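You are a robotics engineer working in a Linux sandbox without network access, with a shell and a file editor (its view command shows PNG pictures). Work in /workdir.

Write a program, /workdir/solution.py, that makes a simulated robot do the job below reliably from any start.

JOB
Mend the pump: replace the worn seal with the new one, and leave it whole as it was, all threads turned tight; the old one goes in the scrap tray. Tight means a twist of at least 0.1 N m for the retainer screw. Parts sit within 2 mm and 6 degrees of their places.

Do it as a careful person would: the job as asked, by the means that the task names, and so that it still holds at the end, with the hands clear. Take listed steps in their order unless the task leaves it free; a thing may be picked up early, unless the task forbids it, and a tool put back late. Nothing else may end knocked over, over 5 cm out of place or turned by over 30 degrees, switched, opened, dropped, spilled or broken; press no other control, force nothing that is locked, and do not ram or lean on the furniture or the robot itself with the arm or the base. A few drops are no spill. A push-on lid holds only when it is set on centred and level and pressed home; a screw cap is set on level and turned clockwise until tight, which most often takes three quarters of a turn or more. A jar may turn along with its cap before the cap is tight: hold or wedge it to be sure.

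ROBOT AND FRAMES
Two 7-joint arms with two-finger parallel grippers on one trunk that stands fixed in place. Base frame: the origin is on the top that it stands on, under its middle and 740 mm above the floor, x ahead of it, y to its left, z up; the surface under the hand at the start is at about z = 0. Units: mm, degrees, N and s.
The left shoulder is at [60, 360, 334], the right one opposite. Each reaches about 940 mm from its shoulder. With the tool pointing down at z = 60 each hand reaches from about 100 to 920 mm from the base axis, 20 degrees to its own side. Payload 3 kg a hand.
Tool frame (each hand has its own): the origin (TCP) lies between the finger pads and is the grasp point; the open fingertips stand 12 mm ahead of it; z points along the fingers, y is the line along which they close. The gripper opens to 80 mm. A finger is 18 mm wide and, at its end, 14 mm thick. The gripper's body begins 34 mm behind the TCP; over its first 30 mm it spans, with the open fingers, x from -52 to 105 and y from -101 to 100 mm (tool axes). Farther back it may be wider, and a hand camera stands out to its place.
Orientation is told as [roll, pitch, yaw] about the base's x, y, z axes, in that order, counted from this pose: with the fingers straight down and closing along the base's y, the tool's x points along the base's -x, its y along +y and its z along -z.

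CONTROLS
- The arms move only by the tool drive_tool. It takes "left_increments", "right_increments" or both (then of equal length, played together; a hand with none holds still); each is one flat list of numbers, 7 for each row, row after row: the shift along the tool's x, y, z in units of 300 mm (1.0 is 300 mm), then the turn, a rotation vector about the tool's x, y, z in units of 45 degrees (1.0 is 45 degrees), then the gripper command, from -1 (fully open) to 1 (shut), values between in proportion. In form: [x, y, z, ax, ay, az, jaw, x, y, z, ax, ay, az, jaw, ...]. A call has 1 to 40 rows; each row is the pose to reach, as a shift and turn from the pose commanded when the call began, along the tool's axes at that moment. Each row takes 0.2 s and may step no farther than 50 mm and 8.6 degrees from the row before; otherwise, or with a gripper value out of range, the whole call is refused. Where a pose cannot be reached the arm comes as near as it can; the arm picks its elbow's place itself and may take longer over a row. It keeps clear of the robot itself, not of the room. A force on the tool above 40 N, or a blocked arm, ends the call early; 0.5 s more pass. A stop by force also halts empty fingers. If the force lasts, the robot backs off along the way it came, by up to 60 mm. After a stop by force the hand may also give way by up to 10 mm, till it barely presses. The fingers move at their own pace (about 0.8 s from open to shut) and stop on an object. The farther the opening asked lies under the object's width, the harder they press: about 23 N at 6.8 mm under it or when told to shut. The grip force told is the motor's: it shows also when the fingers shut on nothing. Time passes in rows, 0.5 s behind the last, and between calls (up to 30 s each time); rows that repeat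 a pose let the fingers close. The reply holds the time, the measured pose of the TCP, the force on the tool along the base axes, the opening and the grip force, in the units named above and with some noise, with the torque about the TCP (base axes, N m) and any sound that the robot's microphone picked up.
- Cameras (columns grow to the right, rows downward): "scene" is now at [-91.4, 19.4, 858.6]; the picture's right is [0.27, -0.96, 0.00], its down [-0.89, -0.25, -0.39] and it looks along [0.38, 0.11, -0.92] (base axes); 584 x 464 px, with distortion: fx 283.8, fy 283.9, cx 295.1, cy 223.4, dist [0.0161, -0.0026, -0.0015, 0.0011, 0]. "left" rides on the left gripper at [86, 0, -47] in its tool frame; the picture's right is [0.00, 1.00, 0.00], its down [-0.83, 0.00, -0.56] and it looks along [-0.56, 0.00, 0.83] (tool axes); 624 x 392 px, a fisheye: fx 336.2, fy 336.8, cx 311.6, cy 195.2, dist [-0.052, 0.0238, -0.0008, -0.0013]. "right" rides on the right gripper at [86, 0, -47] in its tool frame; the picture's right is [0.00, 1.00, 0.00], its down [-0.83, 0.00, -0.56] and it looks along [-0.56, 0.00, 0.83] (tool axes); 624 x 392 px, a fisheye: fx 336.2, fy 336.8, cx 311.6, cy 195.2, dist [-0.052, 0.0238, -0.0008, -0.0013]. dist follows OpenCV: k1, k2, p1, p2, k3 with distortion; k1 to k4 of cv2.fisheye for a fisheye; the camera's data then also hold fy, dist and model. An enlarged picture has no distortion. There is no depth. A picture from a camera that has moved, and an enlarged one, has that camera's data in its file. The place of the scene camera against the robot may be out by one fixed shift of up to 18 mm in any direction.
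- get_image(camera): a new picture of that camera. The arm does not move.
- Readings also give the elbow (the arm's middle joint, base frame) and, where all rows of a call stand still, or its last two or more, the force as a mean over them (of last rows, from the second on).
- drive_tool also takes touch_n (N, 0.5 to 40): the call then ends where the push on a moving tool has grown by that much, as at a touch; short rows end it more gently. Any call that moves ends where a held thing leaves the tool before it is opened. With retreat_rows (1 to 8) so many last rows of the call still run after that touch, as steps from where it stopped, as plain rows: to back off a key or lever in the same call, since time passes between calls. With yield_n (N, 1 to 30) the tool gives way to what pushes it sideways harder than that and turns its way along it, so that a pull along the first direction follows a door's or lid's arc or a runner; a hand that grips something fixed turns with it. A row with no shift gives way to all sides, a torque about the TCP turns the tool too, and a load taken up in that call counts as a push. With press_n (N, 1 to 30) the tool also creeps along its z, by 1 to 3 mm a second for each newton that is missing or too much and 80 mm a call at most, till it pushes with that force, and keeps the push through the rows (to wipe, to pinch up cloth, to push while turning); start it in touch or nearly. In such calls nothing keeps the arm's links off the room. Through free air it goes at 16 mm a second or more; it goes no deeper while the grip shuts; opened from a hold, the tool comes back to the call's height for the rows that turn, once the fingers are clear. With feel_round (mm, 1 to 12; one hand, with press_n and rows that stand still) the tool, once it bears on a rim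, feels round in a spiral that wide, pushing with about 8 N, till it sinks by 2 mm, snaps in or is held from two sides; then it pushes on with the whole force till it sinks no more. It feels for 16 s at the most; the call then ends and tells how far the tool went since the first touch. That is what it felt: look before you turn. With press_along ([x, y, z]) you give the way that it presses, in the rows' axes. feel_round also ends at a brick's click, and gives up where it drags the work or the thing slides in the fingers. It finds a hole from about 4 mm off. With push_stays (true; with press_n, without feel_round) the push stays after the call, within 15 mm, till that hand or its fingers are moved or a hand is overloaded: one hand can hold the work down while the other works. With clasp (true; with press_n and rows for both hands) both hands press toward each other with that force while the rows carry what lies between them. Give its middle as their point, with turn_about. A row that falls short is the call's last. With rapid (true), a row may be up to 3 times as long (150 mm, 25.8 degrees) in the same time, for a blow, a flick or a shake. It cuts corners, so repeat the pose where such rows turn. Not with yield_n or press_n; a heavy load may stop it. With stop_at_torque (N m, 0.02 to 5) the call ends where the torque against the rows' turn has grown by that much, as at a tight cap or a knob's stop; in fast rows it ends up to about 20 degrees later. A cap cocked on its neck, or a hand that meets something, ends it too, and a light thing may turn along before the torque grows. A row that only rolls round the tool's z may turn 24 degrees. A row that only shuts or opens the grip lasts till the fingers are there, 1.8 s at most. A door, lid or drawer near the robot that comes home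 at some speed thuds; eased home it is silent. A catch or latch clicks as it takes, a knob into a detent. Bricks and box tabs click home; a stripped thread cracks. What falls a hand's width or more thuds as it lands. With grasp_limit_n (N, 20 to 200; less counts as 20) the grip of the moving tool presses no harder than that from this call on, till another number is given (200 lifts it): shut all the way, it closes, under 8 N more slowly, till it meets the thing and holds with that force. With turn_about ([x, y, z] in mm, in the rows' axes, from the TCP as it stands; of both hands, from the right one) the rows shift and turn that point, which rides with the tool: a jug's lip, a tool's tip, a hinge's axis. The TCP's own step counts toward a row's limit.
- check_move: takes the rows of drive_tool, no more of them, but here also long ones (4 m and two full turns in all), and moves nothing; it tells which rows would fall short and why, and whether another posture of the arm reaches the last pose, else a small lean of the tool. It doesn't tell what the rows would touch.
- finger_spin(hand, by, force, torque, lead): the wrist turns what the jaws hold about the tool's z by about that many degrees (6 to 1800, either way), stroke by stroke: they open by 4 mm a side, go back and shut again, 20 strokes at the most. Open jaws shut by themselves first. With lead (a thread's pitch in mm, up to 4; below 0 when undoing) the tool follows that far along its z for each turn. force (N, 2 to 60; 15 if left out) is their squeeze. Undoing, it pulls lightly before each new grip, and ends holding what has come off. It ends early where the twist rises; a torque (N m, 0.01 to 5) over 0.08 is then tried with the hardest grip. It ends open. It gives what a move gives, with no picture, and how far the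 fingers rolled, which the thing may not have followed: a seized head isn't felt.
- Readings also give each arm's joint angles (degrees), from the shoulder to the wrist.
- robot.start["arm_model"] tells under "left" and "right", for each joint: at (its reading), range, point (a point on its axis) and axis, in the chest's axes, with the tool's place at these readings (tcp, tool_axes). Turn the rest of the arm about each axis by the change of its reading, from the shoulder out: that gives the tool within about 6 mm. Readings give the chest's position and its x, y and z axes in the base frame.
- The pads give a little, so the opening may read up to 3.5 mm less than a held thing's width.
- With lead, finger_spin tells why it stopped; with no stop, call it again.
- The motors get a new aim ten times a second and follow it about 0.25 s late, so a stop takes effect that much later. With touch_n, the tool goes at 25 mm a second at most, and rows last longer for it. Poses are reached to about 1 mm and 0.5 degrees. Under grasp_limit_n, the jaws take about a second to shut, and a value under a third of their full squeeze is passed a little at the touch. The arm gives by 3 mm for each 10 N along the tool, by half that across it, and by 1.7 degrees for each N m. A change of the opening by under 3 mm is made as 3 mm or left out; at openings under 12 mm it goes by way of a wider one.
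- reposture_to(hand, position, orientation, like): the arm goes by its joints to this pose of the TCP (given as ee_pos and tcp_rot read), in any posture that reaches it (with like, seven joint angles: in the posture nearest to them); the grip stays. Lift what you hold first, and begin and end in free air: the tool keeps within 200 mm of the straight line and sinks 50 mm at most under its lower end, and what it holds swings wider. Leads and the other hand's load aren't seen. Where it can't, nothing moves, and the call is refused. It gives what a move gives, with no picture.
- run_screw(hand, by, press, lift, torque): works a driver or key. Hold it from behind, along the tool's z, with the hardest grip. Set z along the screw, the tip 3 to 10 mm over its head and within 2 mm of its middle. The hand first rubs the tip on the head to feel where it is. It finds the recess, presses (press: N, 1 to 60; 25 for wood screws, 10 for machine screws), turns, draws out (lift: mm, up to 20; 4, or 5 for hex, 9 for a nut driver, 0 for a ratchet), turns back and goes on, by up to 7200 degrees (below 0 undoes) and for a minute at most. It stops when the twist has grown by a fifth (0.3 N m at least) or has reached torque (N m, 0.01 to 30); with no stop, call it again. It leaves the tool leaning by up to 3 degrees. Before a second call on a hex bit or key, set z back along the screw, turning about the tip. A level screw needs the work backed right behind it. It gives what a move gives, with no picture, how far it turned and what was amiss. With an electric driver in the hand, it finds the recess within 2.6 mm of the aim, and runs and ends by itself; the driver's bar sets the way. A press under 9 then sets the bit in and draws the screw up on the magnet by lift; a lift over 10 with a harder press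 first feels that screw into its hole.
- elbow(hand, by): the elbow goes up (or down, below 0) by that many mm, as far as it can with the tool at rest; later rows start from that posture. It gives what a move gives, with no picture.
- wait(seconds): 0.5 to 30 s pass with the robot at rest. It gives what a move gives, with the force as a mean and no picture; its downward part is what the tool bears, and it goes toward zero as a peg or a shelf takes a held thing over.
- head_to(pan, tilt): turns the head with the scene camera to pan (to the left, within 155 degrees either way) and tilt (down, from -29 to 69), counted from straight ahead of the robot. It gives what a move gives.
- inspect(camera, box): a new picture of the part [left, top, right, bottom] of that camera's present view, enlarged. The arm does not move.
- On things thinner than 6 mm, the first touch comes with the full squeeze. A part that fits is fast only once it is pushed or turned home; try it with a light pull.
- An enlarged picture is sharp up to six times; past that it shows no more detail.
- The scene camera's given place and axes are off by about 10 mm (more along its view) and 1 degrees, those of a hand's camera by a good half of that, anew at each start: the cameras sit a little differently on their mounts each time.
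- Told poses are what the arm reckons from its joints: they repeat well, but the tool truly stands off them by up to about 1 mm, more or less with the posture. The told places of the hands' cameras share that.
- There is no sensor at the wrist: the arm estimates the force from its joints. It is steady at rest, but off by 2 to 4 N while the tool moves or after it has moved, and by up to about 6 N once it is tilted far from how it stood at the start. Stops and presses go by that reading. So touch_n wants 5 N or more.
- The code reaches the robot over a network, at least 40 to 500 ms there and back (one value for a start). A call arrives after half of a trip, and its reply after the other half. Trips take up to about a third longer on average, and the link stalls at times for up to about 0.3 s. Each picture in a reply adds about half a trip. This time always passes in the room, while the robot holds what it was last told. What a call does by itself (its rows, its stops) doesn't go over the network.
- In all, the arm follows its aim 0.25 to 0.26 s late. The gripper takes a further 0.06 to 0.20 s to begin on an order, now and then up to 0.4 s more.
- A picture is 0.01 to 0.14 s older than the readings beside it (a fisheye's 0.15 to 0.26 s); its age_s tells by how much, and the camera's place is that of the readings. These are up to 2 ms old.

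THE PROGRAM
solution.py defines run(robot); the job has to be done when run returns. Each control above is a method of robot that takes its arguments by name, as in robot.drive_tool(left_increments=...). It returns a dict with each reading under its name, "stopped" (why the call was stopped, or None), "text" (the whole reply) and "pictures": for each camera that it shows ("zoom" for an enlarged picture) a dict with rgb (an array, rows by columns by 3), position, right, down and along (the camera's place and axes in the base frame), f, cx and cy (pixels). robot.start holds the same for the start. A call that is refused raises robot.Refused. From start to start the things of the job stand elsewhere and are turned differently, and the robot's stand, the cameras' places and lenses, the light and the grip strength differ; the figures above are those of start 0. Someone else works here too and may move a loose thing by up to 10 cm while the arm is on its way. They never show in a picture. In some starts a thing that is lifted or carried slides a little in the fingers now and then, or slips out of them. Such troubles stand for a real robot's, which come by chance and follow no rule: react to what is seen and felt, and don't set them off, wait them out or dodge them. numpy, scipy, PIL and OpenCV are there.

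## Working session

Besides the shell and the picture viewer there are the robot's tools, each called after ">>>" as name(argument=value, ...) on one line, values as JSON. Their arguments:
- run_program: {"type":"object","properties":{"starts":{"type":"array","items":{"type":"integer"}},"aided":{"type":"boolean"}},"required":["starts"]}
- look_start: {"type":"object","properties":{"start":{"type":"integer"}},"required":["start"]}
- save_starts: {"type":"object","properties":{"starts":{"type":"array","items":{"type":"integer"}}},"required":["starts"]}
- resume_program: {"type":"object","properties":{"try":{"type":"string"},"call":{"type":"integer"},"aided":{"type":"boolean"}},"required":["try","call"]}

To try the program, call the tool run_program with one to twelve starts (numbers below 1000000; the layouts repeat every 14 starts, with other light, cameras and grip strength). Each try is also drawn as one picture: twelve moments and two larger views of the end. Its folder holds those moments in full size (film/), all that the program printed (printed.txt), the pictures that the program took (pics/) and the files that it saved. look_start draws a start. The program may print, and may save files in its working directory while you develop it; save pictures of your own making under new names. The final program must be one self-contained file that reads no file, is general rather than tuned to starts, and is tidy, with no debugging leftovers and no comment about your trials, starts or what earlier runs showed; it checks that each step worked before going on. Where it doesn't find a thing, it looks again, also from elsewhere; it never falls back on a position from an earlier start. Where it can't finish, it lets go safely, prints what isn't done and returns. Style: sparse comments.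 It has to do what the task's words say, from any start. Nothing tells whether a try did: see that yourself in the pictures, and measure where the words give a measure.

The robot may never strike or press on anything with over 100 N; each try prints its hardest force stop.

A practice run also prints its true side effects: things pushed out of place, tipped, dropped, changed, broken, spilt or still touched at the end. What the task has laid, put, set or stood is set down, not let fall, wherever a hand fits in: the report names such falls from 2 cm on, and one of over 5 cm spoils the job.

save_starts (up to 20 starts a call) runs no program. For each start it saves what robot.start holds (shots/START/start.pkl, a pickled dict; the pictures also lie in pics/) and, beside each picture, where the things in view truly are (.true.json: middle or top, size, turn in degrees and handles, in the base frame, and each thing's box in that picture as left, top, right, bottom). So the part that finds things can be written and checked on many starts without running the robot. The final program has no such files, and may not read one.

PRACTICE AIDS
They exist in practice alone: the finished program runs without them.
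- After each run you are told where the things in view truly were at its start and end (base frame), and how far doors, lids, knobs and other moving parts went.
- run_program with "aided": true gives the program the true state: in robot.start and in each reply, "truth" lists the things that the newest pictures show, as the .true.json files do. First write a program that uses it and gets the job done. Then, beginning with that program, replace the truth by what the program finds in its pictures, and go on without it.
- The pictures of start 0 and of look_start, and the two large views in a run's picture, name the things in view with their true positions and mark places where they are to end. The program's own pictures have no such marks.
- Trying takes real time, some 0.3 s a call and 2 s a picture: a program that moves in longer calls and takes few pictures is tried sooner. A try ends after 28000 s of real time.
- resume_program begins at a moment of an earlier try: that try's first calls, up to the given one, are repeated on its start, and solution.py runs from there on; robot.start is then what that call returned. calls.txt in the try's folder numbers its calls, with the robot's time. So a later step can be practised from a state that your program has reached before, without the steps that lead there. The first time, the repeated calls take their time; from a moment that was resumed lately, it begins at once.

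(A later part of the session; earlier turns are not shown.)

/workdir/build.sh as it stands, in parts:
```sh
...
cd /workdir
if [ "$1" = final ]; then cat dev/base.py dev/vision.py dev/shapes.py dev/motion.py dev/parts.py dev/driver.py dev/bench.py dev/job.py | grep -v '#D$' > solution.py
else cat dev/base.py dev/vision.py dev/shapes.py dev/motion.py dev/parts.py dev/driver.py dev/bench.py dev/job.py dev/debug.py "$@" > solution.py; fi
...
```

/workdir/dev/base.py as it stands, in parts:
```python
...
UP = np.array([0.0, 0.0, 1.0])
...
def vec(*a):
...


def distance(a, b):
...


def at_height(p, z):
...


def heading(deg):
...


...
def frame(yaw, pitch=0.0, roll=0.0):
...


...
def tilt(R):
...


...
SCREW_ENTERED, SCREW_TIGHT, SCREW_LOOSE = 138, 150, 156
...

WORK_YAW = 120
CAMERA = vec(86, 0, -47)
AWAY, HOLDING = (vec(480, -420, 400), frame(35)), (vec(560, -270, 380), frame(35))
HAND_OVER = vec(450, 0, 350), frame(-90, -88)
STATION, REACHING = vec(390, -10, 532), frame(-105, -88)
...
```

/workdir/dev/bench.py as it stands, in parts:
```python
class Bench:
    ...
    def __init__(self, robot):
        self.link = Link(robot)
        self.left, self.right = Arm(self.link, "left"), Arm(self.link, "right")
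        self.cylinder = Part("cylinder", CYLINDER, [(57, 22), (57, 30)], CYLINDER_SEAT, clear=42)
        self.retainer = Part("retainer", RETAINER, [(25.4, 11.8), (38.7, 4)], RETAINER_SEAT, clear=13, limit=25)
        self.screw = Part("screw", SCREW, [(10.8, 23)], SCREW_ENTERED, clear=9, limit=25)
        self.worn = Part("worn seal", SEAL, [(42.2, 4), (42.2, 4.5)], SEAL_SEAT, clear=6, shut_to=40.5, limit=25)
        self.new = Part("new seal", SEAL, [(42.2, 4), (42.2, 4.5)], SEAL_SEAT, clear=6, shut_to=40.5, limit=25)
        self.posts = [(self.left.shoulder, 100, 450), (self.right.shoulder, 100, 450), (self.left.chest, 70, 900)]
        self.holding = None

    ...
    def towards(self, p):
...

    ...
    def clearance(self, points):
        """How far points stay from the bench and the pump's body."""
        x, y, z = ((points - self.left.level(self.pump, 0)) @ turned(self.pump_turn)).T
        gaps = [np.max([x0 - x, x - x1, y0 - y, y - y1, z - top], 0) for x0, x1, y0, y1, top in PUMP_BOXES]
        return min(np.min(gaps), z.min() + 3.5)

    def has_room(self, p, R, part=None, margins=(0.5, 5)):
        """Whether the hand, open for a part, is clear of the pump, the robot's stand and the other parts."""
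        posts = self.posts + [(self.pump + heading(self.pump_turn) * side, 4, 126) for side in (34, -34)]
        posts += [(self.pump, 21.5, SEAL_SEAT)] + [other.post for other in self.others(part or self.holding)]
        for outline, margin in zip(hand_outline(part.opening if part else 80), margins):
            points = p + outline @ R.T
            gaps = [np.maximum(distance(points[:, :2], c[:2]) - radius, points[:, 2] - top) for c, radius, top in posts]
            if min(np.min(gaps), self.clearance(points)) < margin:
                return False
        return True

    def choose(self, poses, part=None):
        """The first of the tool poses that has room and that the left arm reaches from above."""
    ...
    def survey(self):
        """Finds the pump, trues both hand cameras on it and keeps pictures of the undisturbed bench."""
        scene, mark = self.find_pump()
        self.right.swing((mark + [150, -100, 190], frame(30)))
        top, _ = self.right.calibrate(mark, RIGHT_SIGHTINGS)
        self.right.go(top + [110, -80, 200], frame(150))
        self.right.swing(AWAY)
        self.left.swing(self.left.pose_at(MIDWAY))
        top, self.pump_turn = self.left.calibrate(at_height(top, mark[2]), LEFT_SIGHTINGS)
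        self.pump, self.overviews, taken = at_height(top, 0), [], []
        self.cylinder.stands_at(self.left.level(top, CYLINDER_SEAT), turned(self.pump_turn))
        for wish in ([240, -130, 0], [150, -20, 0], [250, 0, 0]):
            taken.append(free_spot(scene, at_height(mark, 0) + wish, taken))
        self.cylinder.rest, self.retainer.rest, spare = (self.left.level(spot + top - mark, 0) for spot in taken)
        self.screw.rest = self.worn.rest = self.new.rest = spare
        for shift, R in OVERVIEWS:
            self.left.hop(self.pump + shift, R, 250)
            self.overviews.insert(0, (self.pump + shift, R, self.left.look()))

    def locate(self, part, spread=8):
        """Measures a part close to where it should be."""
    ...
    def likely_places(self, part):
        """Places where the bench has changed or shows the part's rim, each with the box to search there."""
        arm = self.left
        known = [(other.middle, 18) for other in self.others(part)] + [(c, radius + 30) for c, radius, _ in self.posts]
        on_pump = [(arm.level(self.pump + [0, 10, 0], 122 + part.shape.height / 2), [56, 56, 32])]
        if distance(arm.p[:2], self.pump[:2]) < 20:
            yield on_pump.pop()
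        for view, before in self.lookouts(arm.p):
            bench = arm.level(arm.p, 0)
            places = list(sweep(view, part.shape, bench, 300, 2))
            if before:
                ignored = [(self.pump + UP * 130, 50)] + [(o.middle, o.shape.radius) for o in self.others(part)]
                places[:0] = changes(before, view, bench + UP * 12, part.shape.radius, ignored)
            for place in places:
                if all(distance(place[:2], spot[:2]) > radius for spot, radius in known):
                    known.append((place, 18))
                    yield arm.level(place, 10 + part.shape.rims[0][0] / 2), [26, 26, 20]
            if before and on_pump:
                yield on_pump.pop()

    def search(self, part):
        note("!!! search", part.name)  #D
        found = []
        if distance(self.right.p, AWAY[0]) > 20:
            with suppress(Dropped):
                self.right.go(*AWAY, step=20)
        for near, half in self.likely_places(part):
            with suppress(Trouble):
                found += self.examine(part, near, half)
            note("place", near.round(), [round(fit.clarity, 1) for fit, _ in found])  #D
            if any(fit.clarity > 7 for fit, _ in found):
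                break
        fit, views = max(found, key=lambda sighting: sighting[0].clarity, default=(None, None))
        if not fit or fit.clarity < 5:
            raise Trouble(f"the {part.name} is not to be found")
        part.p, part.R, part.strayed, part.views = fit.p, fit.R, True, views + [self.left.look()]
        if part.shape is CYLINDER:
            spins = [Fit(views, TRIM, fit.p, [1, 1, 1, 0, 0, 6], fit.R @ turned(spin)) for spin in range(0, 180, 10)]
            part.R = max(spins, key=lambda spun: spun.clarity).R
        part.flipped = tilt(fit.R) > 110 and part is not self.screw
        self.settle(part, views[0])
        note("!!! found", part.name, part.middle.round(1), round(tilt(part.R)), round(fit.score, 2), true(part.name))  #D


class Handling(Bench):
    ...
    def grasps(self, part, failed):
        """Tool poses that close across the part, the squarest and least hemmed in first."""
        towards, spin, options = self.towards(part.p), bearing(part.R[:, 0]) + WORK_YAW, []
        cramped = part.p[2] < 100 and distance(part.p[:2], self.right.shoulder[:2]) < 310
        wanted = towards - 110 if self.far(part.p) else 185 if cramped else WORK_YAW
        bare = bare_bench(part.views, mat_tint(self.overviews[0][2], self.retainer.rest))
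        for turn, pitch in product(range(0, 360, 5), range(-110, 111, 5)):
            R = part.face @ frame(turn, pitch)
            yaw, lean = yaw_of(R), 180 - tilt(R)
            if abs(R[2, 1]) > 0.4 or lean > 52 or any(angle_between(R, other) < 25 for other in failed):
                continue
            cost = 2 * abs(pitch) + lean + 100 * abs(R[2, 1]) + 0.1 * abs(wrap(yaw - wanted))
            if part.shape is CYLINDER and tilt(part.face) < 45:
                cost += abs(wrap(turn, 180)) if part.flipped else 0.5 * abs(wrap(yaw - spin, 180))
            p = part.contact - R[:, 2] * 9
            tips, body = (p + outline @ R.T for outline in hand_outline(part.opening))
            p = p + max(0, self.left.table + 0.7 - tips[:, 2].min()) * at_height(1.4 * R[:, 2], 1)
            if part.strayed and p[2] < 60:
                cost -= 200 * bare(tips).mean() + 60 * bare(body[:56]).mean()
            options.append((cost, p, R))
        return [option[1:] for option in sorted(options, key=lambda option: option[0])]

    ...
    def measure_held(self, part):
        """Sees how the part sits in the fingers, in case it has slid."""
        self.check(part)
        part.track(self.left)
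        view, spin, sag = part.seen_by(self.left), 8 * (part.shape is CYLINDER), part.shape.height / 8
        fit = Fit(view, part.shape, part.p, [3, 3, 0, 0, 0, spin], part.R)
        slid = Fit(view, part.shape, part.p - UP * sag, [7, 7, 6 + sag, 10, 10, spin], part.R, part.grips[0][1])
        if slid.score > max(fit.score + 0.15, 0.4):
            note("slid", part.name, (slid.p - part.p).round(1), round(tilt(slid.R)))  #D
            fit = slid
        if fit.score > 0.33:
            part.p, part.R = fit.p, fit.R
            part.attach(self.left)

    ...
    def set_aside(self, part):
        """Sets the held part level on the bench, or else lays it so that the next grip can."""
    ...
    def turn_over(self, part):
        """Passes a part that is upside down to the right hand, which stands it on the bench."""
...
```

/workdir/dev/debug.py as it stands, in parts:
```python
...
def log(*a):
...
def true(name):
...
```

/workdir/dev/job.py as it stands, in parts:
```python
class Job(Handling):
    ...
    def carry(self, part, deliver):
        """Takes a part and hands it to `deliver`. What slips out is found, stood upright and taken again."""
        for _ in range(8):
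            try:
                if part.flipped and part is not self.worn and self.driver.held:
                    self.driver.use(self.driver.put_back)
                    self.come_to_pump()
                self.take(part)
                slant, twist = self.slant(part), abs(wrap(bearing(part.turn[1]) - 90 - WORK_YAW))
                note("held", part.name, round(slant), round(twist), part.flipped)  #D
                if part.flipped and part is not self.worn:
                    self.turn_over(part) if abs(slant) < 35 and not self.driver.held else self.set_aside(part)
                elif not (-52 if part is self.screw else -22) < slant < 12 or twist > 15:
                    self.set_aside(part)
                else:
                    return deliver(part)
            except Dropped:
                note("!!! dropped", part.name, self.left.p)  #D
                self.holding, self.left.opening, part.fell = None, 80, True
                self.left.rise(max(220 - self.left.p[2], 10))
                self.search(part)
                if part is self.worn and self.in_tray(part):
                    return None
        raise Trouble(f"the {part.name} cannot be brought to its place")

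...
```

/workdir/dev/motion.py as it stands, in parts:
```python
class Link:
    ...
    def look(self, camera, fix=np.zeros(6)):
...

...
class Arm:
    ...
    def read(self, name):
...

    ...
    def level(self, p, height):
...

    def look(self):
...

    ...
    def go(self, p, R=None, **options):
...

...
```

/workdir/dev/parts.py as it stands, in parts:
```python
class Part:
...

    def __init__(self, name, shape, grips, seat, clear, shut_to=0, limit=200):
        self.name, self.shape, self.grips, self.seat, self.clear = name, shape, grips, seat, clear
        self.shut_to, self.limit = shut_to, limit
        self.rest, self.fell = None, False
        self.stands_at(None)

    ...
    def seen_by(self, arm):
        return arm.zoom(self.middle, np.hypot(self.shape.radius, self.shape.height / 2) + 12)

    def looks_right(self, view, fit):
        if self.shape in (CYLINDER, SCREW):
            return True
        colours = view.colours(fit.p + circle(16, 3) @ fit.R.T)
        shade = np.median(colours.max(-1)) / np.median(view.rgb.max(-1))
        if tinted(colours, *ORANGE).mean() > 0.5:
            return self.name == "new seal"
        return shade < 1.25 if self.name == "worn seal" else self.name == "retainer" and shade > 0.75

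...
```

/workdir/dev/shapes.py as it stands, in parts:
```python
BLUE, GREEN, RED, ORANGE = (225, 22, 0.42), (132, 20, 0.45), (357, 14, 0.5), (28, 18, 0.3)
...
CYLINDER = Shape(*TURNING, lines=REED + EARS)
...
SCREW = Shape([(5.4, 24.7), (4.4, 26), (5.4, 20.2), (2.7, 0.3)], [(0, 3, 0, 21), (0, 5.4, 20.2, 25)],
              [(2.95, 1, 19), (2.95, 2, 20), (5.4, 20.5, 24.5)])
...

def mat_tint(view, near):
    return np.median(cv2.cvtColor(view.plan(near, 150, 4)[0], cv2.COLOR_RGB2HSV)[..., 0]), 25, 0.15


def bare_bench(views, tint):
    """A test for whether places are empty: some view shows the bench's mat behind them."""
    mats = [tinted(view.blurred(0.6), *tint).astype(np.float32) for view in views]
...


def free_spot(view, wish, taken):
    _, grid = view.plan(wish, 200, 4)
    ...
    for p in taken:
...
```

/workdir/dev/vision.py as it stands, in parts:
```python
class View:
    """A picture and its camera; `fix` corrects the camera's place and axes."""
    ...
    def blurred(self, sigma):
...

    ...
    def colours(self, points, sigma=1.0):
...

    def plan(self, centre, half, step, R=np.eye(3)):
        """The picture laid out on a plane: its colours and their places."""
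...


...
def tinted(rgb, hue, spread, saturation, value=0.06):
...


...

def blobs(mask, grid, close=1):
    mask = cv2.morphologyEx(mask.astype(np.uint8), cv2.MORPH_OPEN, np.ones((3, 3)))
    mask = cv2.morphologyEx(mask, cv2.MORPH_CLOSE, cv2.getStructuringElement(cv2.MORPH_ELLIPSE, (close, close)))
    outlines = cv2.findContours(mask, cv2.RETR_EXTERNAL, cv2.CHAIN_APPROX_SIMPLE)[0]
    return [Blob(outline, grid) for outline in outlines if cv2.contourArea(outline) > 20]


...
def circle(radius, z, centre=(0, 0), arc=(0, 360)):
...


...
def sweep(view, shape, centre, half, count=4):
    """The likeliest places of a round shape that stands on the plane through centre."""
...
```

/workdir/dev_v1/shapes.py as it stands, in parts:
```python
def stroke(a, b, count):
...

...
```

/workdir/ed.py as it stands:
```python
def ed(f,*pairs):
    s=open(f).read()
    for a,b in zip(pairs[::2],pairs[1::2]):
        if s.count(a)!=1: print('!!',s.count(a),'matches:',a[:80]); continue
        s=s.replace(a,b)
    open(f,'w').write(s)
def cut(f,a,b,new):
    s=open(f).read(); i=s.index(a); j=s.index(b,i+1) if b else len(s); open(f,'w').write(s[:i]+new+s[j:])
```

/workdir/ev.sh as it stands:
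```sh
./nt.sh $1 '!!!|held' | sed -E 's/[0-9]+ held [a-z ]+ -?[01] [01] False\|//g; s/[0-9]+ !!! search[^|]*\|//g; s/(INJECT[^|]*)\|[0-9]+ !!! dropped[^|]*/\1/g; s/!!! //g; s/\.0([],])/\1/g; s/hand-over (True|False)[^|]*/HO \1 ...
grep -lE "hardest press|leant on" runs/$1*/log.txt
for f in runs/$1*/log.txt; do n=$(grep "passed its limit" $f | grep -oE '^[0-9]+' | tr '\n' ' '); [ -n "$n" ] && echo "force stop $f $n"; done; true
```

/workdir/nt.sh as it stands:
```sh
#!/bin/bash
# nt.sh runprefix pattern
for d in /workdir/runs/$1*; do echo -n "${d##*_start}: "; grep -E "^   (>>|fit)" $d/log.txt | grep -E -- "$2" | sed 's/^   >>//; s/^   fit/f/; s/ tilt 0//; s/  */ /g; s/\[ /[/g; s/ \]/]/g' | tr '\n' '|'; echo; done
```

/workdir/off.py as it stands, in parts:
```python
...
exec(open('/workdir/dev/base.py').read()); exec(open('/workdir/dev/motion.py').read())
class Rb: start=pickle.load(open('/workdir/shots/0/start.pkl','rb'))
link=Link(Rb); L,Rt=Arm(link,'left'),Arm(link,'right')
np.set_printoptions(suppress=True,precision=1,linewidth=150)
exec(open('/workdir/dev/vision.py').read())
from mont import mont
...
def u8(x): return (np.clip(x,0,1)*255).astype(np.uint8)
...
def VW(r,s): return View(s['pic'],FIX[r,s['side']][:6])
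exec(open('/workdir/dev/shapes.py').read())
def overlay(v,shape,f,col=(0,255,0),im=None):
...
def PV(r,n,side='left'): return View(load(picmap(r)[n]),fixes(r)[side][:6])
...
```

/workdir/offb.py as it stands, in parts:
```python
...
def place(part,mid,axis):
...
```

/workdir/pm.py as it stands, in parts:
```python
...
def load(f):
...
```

View /workdir/pics/m.png

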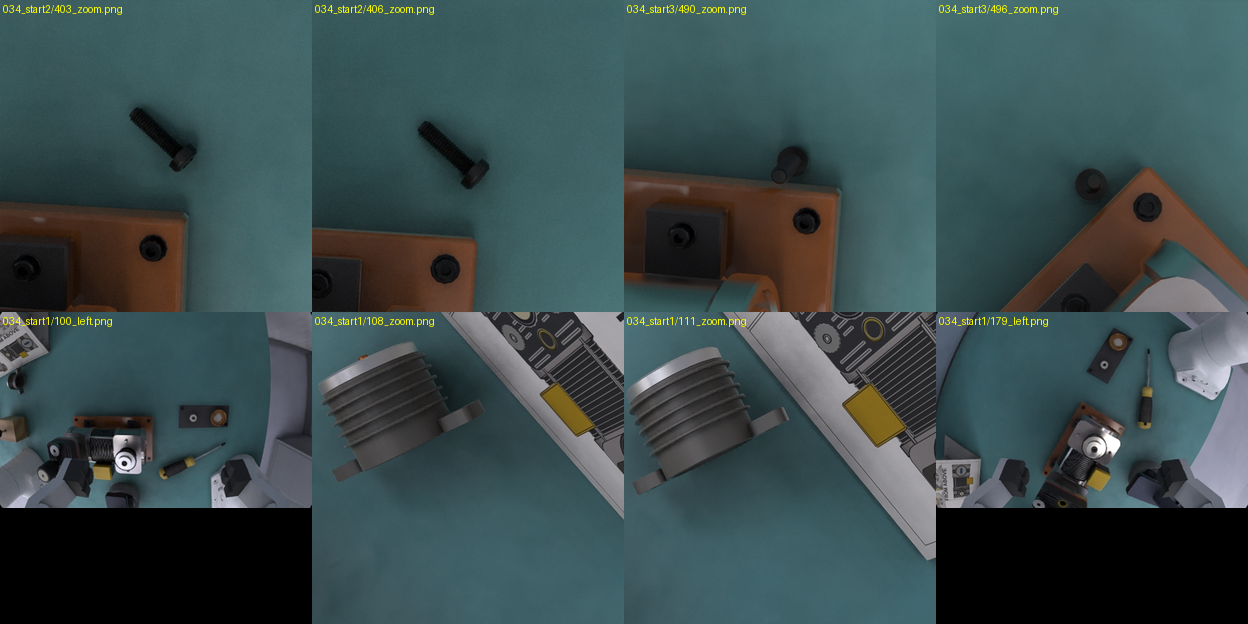

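```bash
cd /workdir; python3 - <<'E'
from ed import *
ed('dev/vision.py','def blobs(mask, grid, close=1):','def blobs(mask, grid, close=1, which=cv2.RETR_EXTERNAL):','cv2.findContours(mask, cv2.RETR_EXTERNAL,','cv2.findContours(mask, which,')
ed('dev/shapes.py','''def free_spot(''','''def islands(view, tint, centre, size):
    """The places of things of about this size that lie by themselves on the mat."""
    rgb, grid = view.plan(centre, 330, 1.2)
    return [blob.centre for blob in blobs(~tinted(rgb, *tint), grid, 1, cv2.RETR_LIST) if 0.4 < blob.length / size < 1.5]


def free_spot(''')
E
python3 lg.py 034_start1 157-222 | grep -E "^[0-9]+ get" | tr '\n' ' '; python3 lg.py 034_start3 411-460 | grep -E "^[0-9]+ get" | tr '\n' ' '; python3 - <<'E'
exec(open('off.py').read())
import subprocess
def gets(r,a,b): return [int(l.split()[0]) for l in open(f'runs/{r}/log.txt') if re.match(r'\d+ get_image left',l) and a<=int(l.split()[0])<=b]
ims=[]
for r,a,b,size in (('034_start1',76,222,86),('034_start2',348,470,26),('034_start3',411,536,26)):
    ns=gets(r,a,b); tint=mat_tint(PV(r,ns[0]),vec(340,-60,0))
    for n in ns[:5]:
        v=PV(r,n); c=at_height(v.eye,10); print(r,n,[p[:2].round().tolist() for p in islands(v,tint,c,size)])
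        im=u8(v.rgb); im[tinted(v.blurred(.6),*tint)]//=3; ims.append(cv2.resize(im,None,fx=.42,fy=.42,interpolation=cv2.INTER_AREA))
from PIL import Image
Image.fromarray(np.vstack([np.hstack(ims[k:k+5]) for k in (0,5,10)])).save('pics/m.png')
E
```

```text
170 get 185 get 202 get 415 get 447 get 034_start1 81 [[470.0, 228.0], [102.0, -151.0], [22.0, 8.0]]
034_start1 147 [[326.0, 186.0], [226.0, 72.0], [108.0, -434.0], [106.0, -152.0]]
034_start1 170 [[420.0, -24.0], [363.0, 358.0], [247.0, 578.0], [182.0, 46.0]]
034_start1 185 [[363.0, 333.0]]
034_start1 202 []
034_start2 352 [[117.0, -365.0], [106.0, -27.0], [95.0, 26.0], [96.0, -396.0], [92.0, -0.0], [87.0, -272.0], [84.0, -287.0], [77.0, -389.0], [73.0, 18.0], [72.0, -1.0], [69.0, -442.0], [71.0, -19.0], [62.0, -428.0], [58.0, -320.0], [56.0, 22.0], [51.0, 13.0], [51.0, -5.0], [46.0, -17.0], [42.0, -411.0], [42.0, -426.0], [35.0, -306.0], [34.0, -329.0], [29.0, -340.0], [30.0, 17.0], [34.0, -3.0], [31.0, 35.0], [27.0, -18.0], [23.0, -285.0], [21.0, -334.0]]
034_start2 378 [[227.0, -109.0], [207.0, 34.0], [73.0, -413.0], [57.0, -435.0], [28.0, -19.0]]
034_start2 409 [[737.0, -28.0], [736.0, -3.0], [730.0, 29.0], [720.0, -24.0], [162.0, 359.0]]
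034_start2 432 [[176.0, 280.0]]
034_start2 453 [[495.0, 815.0], [282.0, 976.0], [273.0, 954.0]]
034_start3 415 [[182.0, -289.0], [182.0, 134.0], [123.0, -377.0], [108.0, -373.0], [103.0, 56.0], [95.0, -369.0], [73.0, -244.0], [74.0, -388.0], [52.0, 58.0], [49.0, 48.0], [45.0, 71.0], [30.0, -324.0]]
034_start3 447 [[223.0, -59.0], [201.0, 97.0], [184.0, -324.0], [183.0, -294.0], [113.0, -346.0], [81.0, -411.0]]
034_start3 476 [[736.0, 66.0], [164.0, 420.0]]
034_start3 497 [[180.0, 344.0]]
034_start3 520 [[493.0, 865.0], [376.0, 864.0], [293.0, 863.0], [271.0, 863.0]]
```

View /workdir/pics/m.png

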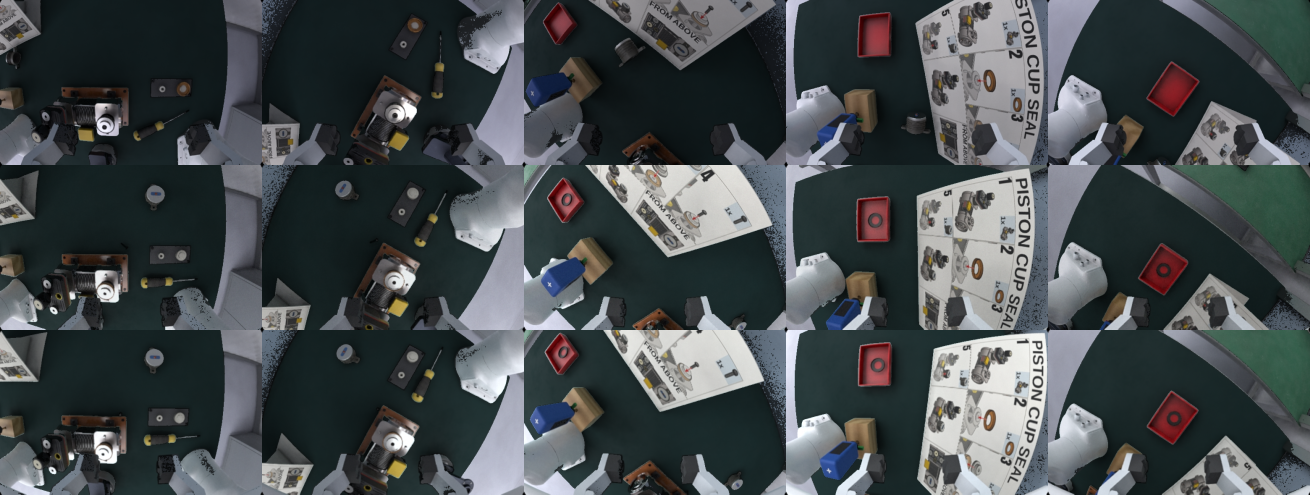

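```bash
cd /workdir; python3 - <<'E'
from ed import *
cut('dev/shapes.py','def mat_tint','def bare_bench','''def mat_tint(view, near):
    hue, saturation, value = np.median(cv2.cvtColor(view.plan(near, 130, 4)[0], cv2.COLOR_RGB2HSV), axis=(0, 1))
    return hue, 25, 0.5 * saturation, 0.55 * value


''')
ed('dev/shapes.py','''def free_spot(''','''def in_the_open(view, tint, place, radius):
    """Whether the mat or the tray shows around a place."""
    around = view.colours(place + circle(radius + 12, 0))
    return (tinted(around, *tint) | tinted(around, *RED)).mean() > 0.3


def free_spot(''')
exec(open('off.py').read())
import json
def gets(r,a,b): return [int(l.split()[0]) for l in open(f'runs/{r}/log.txt') if re.match(r'\d+ get_image left',l) and a<=int(l.split()[0])<=b]
ims=[]
for r,a,b,size in (('034_start1',76,222,86),('034_start2',348,470,26),('034_start3',411,536,26)):
    ns=gets(r,a,b); tint=mat_tint(PV(r,gets(r,0,99)[1]),vec(340,-60,0)); print(np.round(tint,2).tolist())
    for n in ns[:5]:
        v=PV(r,n); c=at_height(v.eye,10); print(r,n,[p[:2].round().tolist() for p in islands(v,tint,c,size) if in_the_open(v,tint,p,size/2)])
        im=u8(v.rgb**.6); im[tinted(v.blurred(.6),*tint)]=(0,140,0); ims.append(cv2.resize(im,None,fx=.42,fy=.42,interpolation=cv2.INTER_AREA))
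from PIL import Image
Image.fromarray(np.vstack([np.hstack(ims[k:k+5]) for k in (0,5,10)])).save('pics/m.png')
out=[]
for d in sorted(glob.glob('shots/*'),key=lambda s:int(s.split('/')[1])):
    st=pickle.load(open(d+'/start.pkl','rb')); t=json.load(open(glob.glob(d+'/pics/*scene*.true.json')[0])); t=t if isinstance(t,list) else t['things']
    c=[x['centre'] for x in t if x['name'].startswith('finn')][0]; v=View(st['pictures']['scene'])
    m=at_height(min(sweep(v,CYLINDER,vec(330,0,110),400,3),key=lambda p:distance(p,c)),0); taken=[]; W=np.array([[240,-130,0],[150,-20,0],[250,0,0]])
    for w in W: taken.append(free_spot(v,m+w,taken))
    out.append(int(distance(np.array(taken)-m,W).max()))
print(out)
E
```

```text
[190.52, 25.0, 0.2, 0.18]
034_start1 81 [[474.0, 226.0], [117.0, -398.0], [26.0, 3.0]]
034_start1 147 [[326.0, 186.0], [227.0, 97.0], [159.0, -261.0]]
034_start1 170 [[420.0, -24.0], [250.0, 577.0]]
034_start1 185 [[364.0, 333.0]]
034_start1 202 []
[183.42, 25.0, 0.19, 0.21]
034_start2 352 [[279.0, -130.0], [209.0, 92.0]]
034_start2 378 [[279.0, -132.0]]
034_start2 409 [[737.0, -28.0], [736.0, -3.0], [730.0, 29.0], [720.0, -24.0]]
034_start2 432 []
034_start2 453 []
[184.0, 25.0, 0.19, 0.24]
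034_start3 415 [[210.0, 136.0], [185.0, -345.0]]
034_start3 447 [[184.0, -342.0]]
034_start3 476 []
034_start3 497 []
034_start3 520 []
[4, 4, 4, 4, 4, 4, 4, 4, 4, 4, 4, 4, 4, 4, 4, 4, 4, 4, 4, 4, 4, 4, 4, 4, 4, 8, 4, 4, 4, 4, 4, 4, 4, 4]
```

View /workdir/pics/m.png

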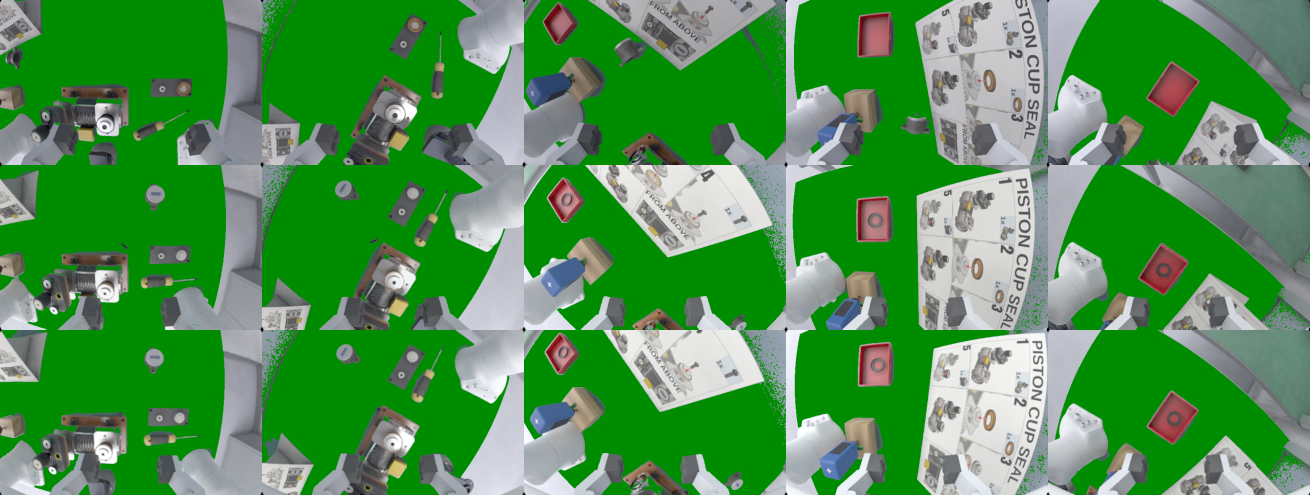

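```bash
cd /workdir; python3 - <<'E'
from ed import *
ed('dev/shapes.py','circle(radius + 12, 0)','circle(radius + 20, 0)')
ed('dev/base.py','AWAY, HOLDING = (vec(480, -420, 400), frame(35)), (vec(560, -270, 380), frame(35))\n',
'''# Where the right hand waits: empty, with the driver, and with the driver during a search.
AWAY, HOLDING, ASIDE = ((vec(*p), frame(35)) for p in ([420, -560, 420], [560, -270, 380], [490, -400, 400]))
''','''WORK_YAW = 120
''','''WORK_YAW = 120
FARTHEST = 660
''')
ed('dev/parts.py','''    def __init__(self, name, shape, grips, seat, clear, shut_to=0, limit=200):''','''    def __init__(self, name, shape, grips, seat, clear, shut_to=0, limit=25, sure=7):''',
'''self.shut_to, self.limit = shut_to, limit''','''self.shut_to, self.limit, self.sure = shut_to, limit, sure
        self.size = np.hypot(2 * shape.radius, shape.height)''',
'np.hypot(self.shape.radius, self.shape.height / 2) + 12','self.size / 2 + 12',
'''        if self.shape in (CYLINDER, SCREW):
            return True
        colours = view.colours(fit.p + circle(16, 3) @ fit.R.T)
        shade = np.median(colours.max(-1)) / np.median(view.rgb.max(-1))
''','''        body = stroke(UP * 2, UP * 24) if self.shape is SCREW else circle(16, 3)
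        colours = view.colours(fit.p + body @ fit.R.T)
        shade = np.median(colours.max(-1)) / np.median(view.rgb.max(-1))
        if self.shape in (CYLINDER, SCREW):
            return self.shape is CYLINDER or shade < 0.7
''')
ed('dev/bench.py','CYLINDER_SEAT, clear=42)','CYLINDER_SEAT, clear=42, limit=200)','RETAINER_SEAT, clear=13, limit=25)','RETAINER_SEAT, clear=13)',
'[(10.8, 23)], SCREW_ENTERED, clear=9, limit=25)','[(10.8, 23), (6, 5)], SCREW_ENTERED, clear=9, sure=3.8)',
'''clear=6, shut_to=40.5, limit=25)
        self.new''','''clear=6, shut_to=40.5)
        self.new''','clear=6, shut_to=40.5, limit=25)','clear=6, shut_to=40.5)',
'''stay from the bench and the pump's body."""''','''stay from the bench, its back and the pump's body."""''',
'return min(np.min(gaps), z.min() + 3.5)','return min(np.min(gaps), z.min() + 3.5, FARTHEST - points[..., 0].max())',
'''                return False
        return True

    def choose''','''                return False
        return self.clearance(p - R[:, 2] * 207 - heading(self.towards(p)) * 100) > 33

    def choose''',
'''            self.overviews.insert(0, (self.pump + shift, R, self.left.look()))
''','''            self.overviews.insert(0, (self.pump + shift, R, self.left.look()))
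        self.tint = mat_tint(self.overviews[0][2], spare)
''','mat_tint(self.overviews[0][2], self.retainer.rest))','self.tint)',
'''            places = list(sweep(view, part.shape, bench, 300, 2))
''','''            places = islands(view, self.tint, bench + UP * 10, part.size)
            if part is not self.screw:
                places += list(sweep(view, part.shape, bench, 300, 2))
''','''                if all(distance(place[:2], spot[:2]) > radius for spot, radius in known):
''','''                fresh = all(distance(place[:2], spot[:2]) > radius for spot, radius in known)
                if fresh and self.clearance(arm.level(place, 30)) > -5 and in_the_open(view, self.tint, place, part.size / 2):
''','''122 + part.shape.height / 2), [56, 56, 32])]
        if distance(''','''122 + part.shape.height / 2), [56, 56, 32])]
        if part is self.screw:
            on_pump.clear()
        elif distance(''',
'''        if distance(self.right.p, AWAY[0]) > 20:
            with suppress(Dropped):
                self.right.go(*AWAY, step=20)''','''        if distance(self.right.p, HOLDING[0]) < 20:
            with suppress(Dropped):
                self.right.go(*ASIDE, step=20)''',
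'fit.clarity > 7 for','fit.clarity > part.sure for','fit.clarity < 5:','fit.clarity < 0.75 * part.sure:',
'''        if slid.score > max(fit.score + 0.15, 0.4):''','''        if slid.score > max(fit.score + (0.15 if distance(slid.p, fit.p) > 2.7 else 0.35), 0.4):''',
'part.flipped = tilt(fit.R) > 110 and part is not self.screw','part.flipped = tilt(fit.R) > 110')
ed('dev/job.py','''                if part.flipped and part is not self.worn and self.driver.held:
''','''                two_handed = part.flipped and part not in (self.worn, self.screw)
                if two_handed and self.driver.held:
''','''                if part.flipped and part is not self.worn:
                    self.turn_over(part) if abs(slant) < 35 and not self.driver.held else self.set_aside(part)
                elif not (-52 if part is self.screw else -22) < slant < 12 or twist > 15:
                    self.set_aside(part)
                else:
                    return deliver(part)
''','''                square = (-52 if part is self.screw else -22) < slant < 12 and twist < 15
                if square and (part is self.worn or not part.flipped):
                    return deliver(part)
                if two_handed and part.flipped and abs(slant) < 35:
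                    self.turn_over(part)
                else:
                    self.set_aside(part)
''')
E
sed -i 's/J.overviews=.*/J.tint=(190,25,.2,.2)/' offb.py; ./build.sh dev/drops.py
```

```text
1679 solution.py
```

>>> run_program(starts=[1,2,3,11], aided=true)

```text
start 1: the program ran to its end; ended at 711 s after 377 calls; force stops 0; side effects: none; picture: runs/035_start1/film.png
truly, at the start (base frame, mm): new seal middle [250.0, -260.0, 20.0], turned -90.0 degrees; finned cylinder middle [190.0, -40.0, 134.0], turned -90.0 degrees; scrap tray top [250.0, 600.0, 4.0], turned -180.0 degrees; cup seal leaflet middle [497.0, 444.0, 133.0], turned -79.0 degrees; electric cross screwdriver middle [211.0, 390.0, 159.0], turned -90.0 degrees
truly, at the end (base frame, mm): new seal middle [250.0, -260.0, 20.0], turned -90.0 degrees; seal retainer middle [362.0, 49.0, 8.0], turned 10.0 degrees; finned cylinder middle [431.0, -170.0, 24.0], turned 90.0 degrees; retainer screw middle [281.0, -47.0, 4.0], turned -79.0 degrees; worn seal middle [190.0, -39.0, 134.0], turned -90.0 degrees; scrap tray top [250.0, 600.0, 4.0], turned -180.0 degrees; electric cross screwdriver middle [211.0, 391.0, 159.0], turned -90.0 degrees
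truly, parts that move: way bar (green end pushed in: it drives in; red: o slides from -5 (shut) to 5 (open) mm: -5 at the start, -5 to -5 on the way, -5 at the end; electric cross screwdriver shaft turns from 0 (shut) to 360 (open) degrees: -0 at the start, -0 to 5549.2 on the way, 5549.2 at the end
Stopped: stopped in row 2 (left hand): the arm was blocked; the commanded pose is now the measured one. Not done: take off the retainer, scrap the worn seal, fit the new seal, refit the retainer, tighten the screw, put the driver back, refit the cylinder.

start 2: the program ran to its end; ended at 687 s after 369 calls; force stops 0; side effects: none; picture: runs/035_start2/film.png
truly, at the start (base frame, mm): new seal middle [250.0, -310.0, 20.0], turned -90.0 degrees; finned cylinder middle [190.0, -90.0, 134.0], turned -90.0 degrees; scrap tray top [250.0, 550.0, 4.0], turned -180.0 degrees; cup seal leaflet middle [473.0, 410.0, 133.0], turned -89.0 degrees; electric cross screwdriver middle [211.0, 340.0, 159.0], turned -90.0 degrees; tool block middle [210.0, 340.0, 35.0], turned -90.0 degrees
truly, at the end (base frame, mm): new seal middle [190.0, -90.0, 134.0], turned -156.0 degrees; seal retainer middle [190.0, -90.0, 139.0], turned -49.0 degrees; finned cylinder middle [430.0, -219.0, 24.0], turned -90.0 degrees; retainer screw middle [281.0, -101.0, 4.0], turned -70.0 degrees; worn seal middle [253.0, 550.0, 8.0], turned 147.0 degrees; scrap tray top [250.0, 553.0, 4.0], turned 180.0 degrees; electric cross screwdriver middle [212.0, 340.0, 159.0], turned -91.0 degrees; cup seal leaflet middle [473.0, 410.0, 133.0], turned -89.0 degrees; way bar (green end pushed in: it drives in; red: o middle [216.0, 341.0, 108.0], slid to -5.0 (shut -5.0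, open 5.0)
truly, parts that move: way bar (green end pushed in: it drives in; red: o slides from -5 (shut) to 5 (open) mm: -5 at the start, -5 to -5 on the way, -5 at the end; electric cross screwdriver shaft turns from 0 (shut) to 360 (open) degrees: -0 at the start, -0 to 5710.3 on the way, 5710.3 at the end
Stopped: the screw is out of reach. Not done: refit the retainer, tighten the screw, put the driver back, refit the cylinder.

start 3: the program ran to its end; ended at 1444 s after 781 calls; force stops 0; side effects: rs driver was pushed out of place; picture: runs/035_start3/film.png
truly, at the start (base frame, mm): new seal middle [250.0, -260.0, 20.0], turned -90.0 degrees; finned cylinder middle [190.0, -40.0, 134.0], turned -90.0 degrees; scrap tray top [250.0, 600.0, 4.0], turned -180.0 degrees; cup seal leaflet middle [492.0, 430.0, 133.0], turned -96.0 degrees; electric cross screwdriver middle [211.0, 390.0, 159.0], turned -90.0 degrees; way bar (green end pushed in: it drives in; red: o middle [216.0, 390.0, 108.0], slid to -5.0 (shut -5.0, open 5.0)
truly, at the end (base frame, mm): new seal middle [190.0, -40.0, 134.0], turned -159.0 degrees; seal retainer middle [190.0, -40.0, 139.0], turned -39.0 degrees; finned cylinder middle [190.0, -40.0, 134.0], turned 90.0 degrees; worn seal middle [256.0, 602.0, 8.0], turned 150.0 degrees; scrap tray top [250.0, 602.0, 4.0], turned -180.0 degrees; returned twin pump middle [181.0, 20.0, 120.0], turned -90.0 degrees; cross screwdriver middle [193.0, -251.0, 16.0], turned -89.0 degrees
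truly, parts that move: way bar (green end pushed in: it drives in; red: o slides from -5 (shut) to 5 (open) mm: -5 at the start, -5 to 5 on the way, -5 at the end; electric cross screwdriver shaft turns from 0 (shut) to 360 (open) degrees: -0 at the start, -0 to 4261 on the way, 1996.3 at the end
The pump is mended.

start 11: the program ran to its end; ended at 652 s after 355 calls; force stops 0; side effects: none; picture: runs/035_start11/film.png
truly, at the start (base frame, mm): new seal middle [250.0, -310.0, 20.0], turned -90.0 degrees; finned cylinder middle [190.0, -90.0, 134.0], turned -90.0 degrees; scrap tray top [250.0, 550.0, 4.0], turned -180.0 degrees; cup seal leaflet middle [522.0, 214.0, 133.0], turned -77.0 degrees; electric cross screwdriver middle [211.0, 340.0, 159.0], turned -90.0 degrees; way bar (green end pushed in: it drives in; red: o middle [216.0, 340.0, 108.0], slid to -5.0 (shut -5.0, open 5.0)
truly, at the end (base frame, mm): new seal middle [189.0, -90.0, 134.0], turned -125.0 degrees; seal retainer middle [190.0, -90.0, 139.0], turned -91.0 degrees; finned cylinder middle [190.0, -90.0, 134.0], turned 90.0 degrees; retainer screw middle [190.0, -90.0, 137.0], turned 56.0 degrees; worn seal middle [253.0, 549.0, 8.0], turned 2.0 degrees; scrap tray top [249.0, 553.0, 4.0], turned -180.0 degrees; returned twin pump middle [181.0, -30.0, 120.0], turned -90.0 degrees; cross screwdriver middle [39.0, -181.0, 15.0], turned -83.0 degrees; electric cross screwdriver middle [210.0, 340.0, 159.0], turned -90.0 degrees
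truly, parts that move: way bar (green end pushed in: it drives in; red: o slides from -5 (shut) to 5 (open) mm: -5 at the start, -5 to 5 on the way, -5 at the end; electric cross screwdriver shaft turns from 0 (shut) to 360 (open) degrees: -0 at the start, -0 to 4938.1 on the way, 2737.5 at the end
The pump is mended.
```

```bash
cd /workdir; ./ev.sh 035
```

```text
1: 45 INJECT edge [32. -17. 200.]|59 found cylinder [279.5 -99.2 26.8] 180 0.69 ([282, -101, 24], 180)|69 held cylinder 1 80 True|79 HO True|106 found cylinder [428.3 -166.5 27.] 0 0.76 ([431, -167, 24], 0)|185 INJECT edge [57. -8. 200.]|199 found retainer [363.3 -48.2 10.3] 179 0.93 ([366, -49, 8], 180)|236 held retainer 0 0 True|246 HO False|257 dropped retainer [339.6 -57.9 135.]|269 found retainer [360.9 -60.5 10.7] 177 0.85 ([364, -62, 8], 180)|279 held retainer 0 0 True|289 HO False|297 dropped retainer [372.8 58.6 382.9]|313 found retainer [377.9 65.6 11.8] 172 0.66 ([380, 65, 8], 180)|322 grasp failed retainer [2.3 -1.2 23.1]|332 held retainer 0 0 True|343 HO False|351 dropped retainer [356.4 41.9 370.3]|363 found retainer [359. 49.8 10.6] 178 0.85 ([362, 49, 8], 180)|
11: 119 INJECT edge [27. -8. 206.]|133 found worn seal [305.1 -185.3 5.4] 2 0.9 ([305, -185, 4], 0)|143 held worn seal -2 0 False|178 INJECT path [96. -128. 215.]|189 found new seal [361.7 -220.9 5.8] 4 0.78 ([362, -220, 4], 0)|200 held new seal -2 0 False|321 INJECT edge [46. -25. 203.]|334 found cylinder [342.2 -241.6 26.5] 2 0.76 ([342, -242, 24], 0)|
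2: 136 dropped retainer [203.8 -92.2 199.5]|150 found retainer [195.3 -92.2 145.] 11 0.91 ([196, -92, 145], 11)|229 INJECT path [44. -6. 200.]|242 found retainer [321.3 -120. 7.9] 179 0.94 ([321, -120, 8], 180)|280 held retainer 1 0 True|290 HO True|331 found retainer [340. -110.7 7.8] 1 1.05 ([340, -111, 8], 0)|364 found screw [282. -101.5 8.3] 105 0.41 ([281, -101, 4], 82)|
3: 44 INJECT edge [17. -9. 200.]|57 found cylinder [310.6 -113.4 27.9] 90 0.47 ([311, -112, 29], 90)|65 grasp failed cylinder [1.5 -4.1 14.9]|74 held cylinder -91 10 False|99 found cylinder [432.8 -177.4 27.8] 90 0.47 ([434, -176, 29], 90)|111 held cylinder -39 20 False|266 INJECT edge [25. -3. 200.]|295 found retainer [265.4 -77.5 13.1] 141 0.91 ([266, -77, 14], 140)|334 held retainer 6 0 True|345 HO True|400 found retainer [339.5 -61.3 7.1] 1 0.92 ([340, -60, 8], 0)|414 found retainer [378.1 -1.8 7.] 1 1.03 ([378, 0, 8], 0)|464 found screw [259.4 -73.5 13.1] 160 0.72 ([260, -72, 14], 161)|474 held screw -3 0 True|557 found screw [453.3 -40.5 6.2] 97 0.37 ([453, -39, 4], 82)|566 grasp failed screw [0.5 -1. 6.2]|578 held screw 83 0 False|613 found screw [441.6 -44.4 4.] 85 0.44 ([442, -43, 4], 82)|624 held screw -36 0 False|748 INJECT path [221. -119. 200.]|761 found cylinder [413.7 -160.4 24.1] 1 0.7 ([414, -159, 24], 0)|
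runs/035_start1/log.txt
runs/035_start3/log.txt
```

```bash
cd /workdir; python3 lg.py 035_start1 230-250 retainer | grep -v "^[0-9]* repos" | cut -c1-200; python3 lg.py 035_start1 286-289 | cut -c1-200;  Q=1 python3 lg.py 035_start1 368-372 | cut -c1-220; for s in 1 3; do grep -m1 -E "hardest press|leant on" runs/035_start$s/log.txt | cut -c1-330; done;  grep -E "^[0-9]|cross screwdri" runs/035_start3/log.txt | grep -B1 "T:.*cross screwdri" | cut -c1-150 | tail -n +3 | head -12; python3 pm.py 4 0.5 035_start1:$(python3 lg.py 035_start1 18-42 | grep -E "^[0-9]+ ins" | cut -d' ' -f1 | sed -n '2p;3p' | paste -sd,),$(python3 lg.py 035_start1 226-246 | grep -E "^[0-9]+ ins" | cut -d' ' -f1 | paste -sd,)
```

```text
230 l 433.6 [363.5,-49.3,68.3] [0.1,-0.7,145] F [1.8,0.3,0.1] g 58.0 0.0
231 ins
 fit231 RETAINER 6 [365.4 -48.8 17.9] [2. -0.6 0.1] tilt 179 yaw 70.1 score 0.89
232 l 434.8 [366.3,-48.1,57.5] [0.1,-0.6,145] F [0.4,-0.2,1.5] g 58.0 0.1
233 l 437.3 [364.6,-48.7,22.9] [0.5,-1,145.5] F [0.7,0.9,0.3] g 58.0 0.0 {touch_n: 12}
234 l 438.7 [364.7,-48.6,22.7] [0.5,-1,145.5] F [0.2,0.5,0.2] g 37.1 24.8 {grasp_limit_n: 25}
235 l 440.7 [365,-48.7,32.2] [0.5,-1,145.5] F [-0.8,0.2,-0.3] g 37.1 25.1
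 T: seal retainer ([366,-49,17],-84,180)
236 l 442.6 [364.1,-49.4,71] [0.5,-1,145.5] F [0.2,1.6,-0.9] g 37.1 24.2
 T: seal retainer ([365,-50,56],-84,180)
 >>236 held retainer 0 0 True
237 l 444.8 [320.2,-39.3,300.3] [0.2,-1,145.4] F [0.7,0.7,0.5] g 37.1 25.4
 T: seal retainer ([321,-40,285],-84,180)
238 l 450.0 [437.6,147.5,441.9] [-0.3,0,-50.9] F [0.7,0.5,-0.8] g 37.1 24.7
 T: seal retainer ([438,148,427],79,179)
239 l 451.5 [441.6,182.2,462.3] [0.3,0,-24.7] F [-0.4,1.7,-0.7] g 37.1 24.8
 T: seal retainer ([442,182,447],105,179)
240 l 456.2 [450.4,-0.3,350.2] [-0.5,-88.2,-89.4] F [-0.5,2.2,1.7] g 37.1 24.8
 T: seal retainer ([451,-15,349],2,93)
242 ins
 fit242 RETAINER 6 [450.7 -5.3 348.9] [0.5 -0. -0. ] tilt 92 yaw -179.4 score 0.58
 fit242 RETAINER 6 [450.7 -5.3 348.9] [0.5 -0. 1.9] tilt 92 yaw -179.7 score 0.6
243 r 461.9 [450.2,-134.7,344.7] [91.3,0.2,-0.4] F [3.9,-0.8,-0.8] g 43.8 0.0
244 r 464.0 [449.6,-69.4,346.8] [92,-0.1,-0.3] F [5.9,-0.3,-2.2] g 43.8 0.0
245 r 467.7 [450.9,-25.3,348.3] [91.6,0.1,-0.3] F [6.3,-0.5,-2.3] g 43.8 0.0 {touch_n: 10}
246 r 468.9 [451,-24,348.2] [91.6,0,-0.3] F [7.5,-0.8,-1] g 36.5 23.5 {grasp_limit_n: 25}
 T: seal retainer ([451,-15,348],2,92)
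 >>246 !!! hand-over False [0.5 0.6 -0.1] [7.5 -0.8 -1. ] ([451,-15,348],92) [450.6 -12.8 348.6]
247 r 470.1 [451,-23.9,348.1] [91.6,0,-0.3] F [6.5,-0.6,-0.9] g 80.0 0.0 {grasp_limit_n: 200}
248 l 472.2 [450.6,59.8,352.3] [-0.2,-88.1,-89.7] F [-2.8,2,1.7] g 36.8 23.2
 T: seal retainer ([451,45,350],2,92)
249 r 473.8 [449.5,-124.8,345.8] [91.6,0,-0.3] F [5.1,1.4,-0.8] g 80.0 0.0
250 l 478.4 [442.1,181.7,462.8] [-0.1,0.1,-25] F [1.6,-0.1,0.5] g 36.8 23.5
 T: seal retainer ([442,182,448],109,179)
286 r 543.8 [446.5,-135,342.5] [92.5,-0.1,-2.6] F [4.1,-0.4,0.8] g 44.1 0.0
287 r 545.8 [448.1,-69,345.5] [92.3,0.3,-2.4] F [4.6,0.1,-1.6] g 44.1 0.1
288 r 549.6 [451,-24.9,348] [92.6,-0.2,-2.4] F [6.3,0.1,1.1] g 44.1 0.0 {touch_n: 10}
289 r 550.9 [451.1,-24.9,348.1] [92.6,0,-2.4] F [5.9,0.1,1.4] g 36.5 24.9 {grasp_limit_n: 25}
 >>289 !!! hand-over False [0.2 -0.1 0.4] [5.9 0.1 1.4] ([452,-16,349],93) [451.4 -13. 348.2]
368 check_move every row is in reach
369 l 694.8 [358.4,50.1,67.9] [-1.1,1.9,165.7] F [-1.9,-0.3,1] Tz 0.04 g 57.7 0.0 q [40,14,5,150,-12,15,-138]
370 ins
 fit370 RETAINER 6 [361.5 49.9 17.3] [2.8 0.1 -0.8] tilt 179 yaw -119.2 score 0.82
371 l 696.0 [360.2,49.5,65.7] [-1.1,1.9,165.7] F [-0.7,0.6,1.3] Tz -0.1 g 57.7 0.1 q [40,15,5,150,-12,15,-138] STOP2 the arm was blocked [the left forearm leant on something,up to 13 N]
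<run_path>.Trouble: STOP2 the arm was blocked
372 l 700.3 [359.8,49.7,300.1] [-1.1,1.9,165.7] F [-0.4,0.6,0.6] Tz 0.02 g 57.7 0.0 q [38,-19,8,144,1,54,-149] [the left forearm leant on something,up to 4 N]
321 drive l 606.9 [380.3, 64.9, 47.2] [-0.3, 8.1, 125.2] F [-0.4, 1.3, 0.7] Tz 0.06 g 58.0 0.0 q [39, 19, 4, 152, 5, 1, -197] {'touch_n': 12} stopped in row 5 (left hand): the arm was blocked (forearm on something outside); the commanded pose is now th ['the left forearm leant on something, up to 24 N']
64 drive l 98.3 [311.0, -116.5, 50.9] [-1.7, 25.2, 156.6] F [-0.8, 0.3, -0.8] Tz 0.12 g 75.9 0.1 q [64, 28, -4, 130, -77, 15, -69] {'touch_n': 12} stopped in row 8 (left hand): the arm was blocked (forearm on something outside); the commanded pose is now th ['the left forearm leant on something, up to 42 N', 'hardest press of ba
--
45 drive l 68.2 [223.7, -58.7, 199.8] [0.3, 0.0, 120.1] F [-0.5, 1.2, -0.3] Tz 0.05 g 79.9 0.0 q [58, -5, 11, 146, 2, 39, -173]   ['heard: thud']
      T: finned cylinde ([319.0, -86.0, 30.0], -107.0, 94); cross screwdri ([194.0, -251.0, 16.0], -90.0, 46)
46 drive l 69.2 [223.7, -59.1, 219.7] [0.3, 0.0, 120.1] F [-0.2, 1.3, 0.2] Tz 0.05 g 79.9 0.1 q [58, -7, 11, 145, 2, 42, -173]   
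      T: finned cylinde ([311.0, -112.0, 29.0], 66.0, 90); cross screwdri ([193.0, -251.0, 16.0], -89.0, 43)
```

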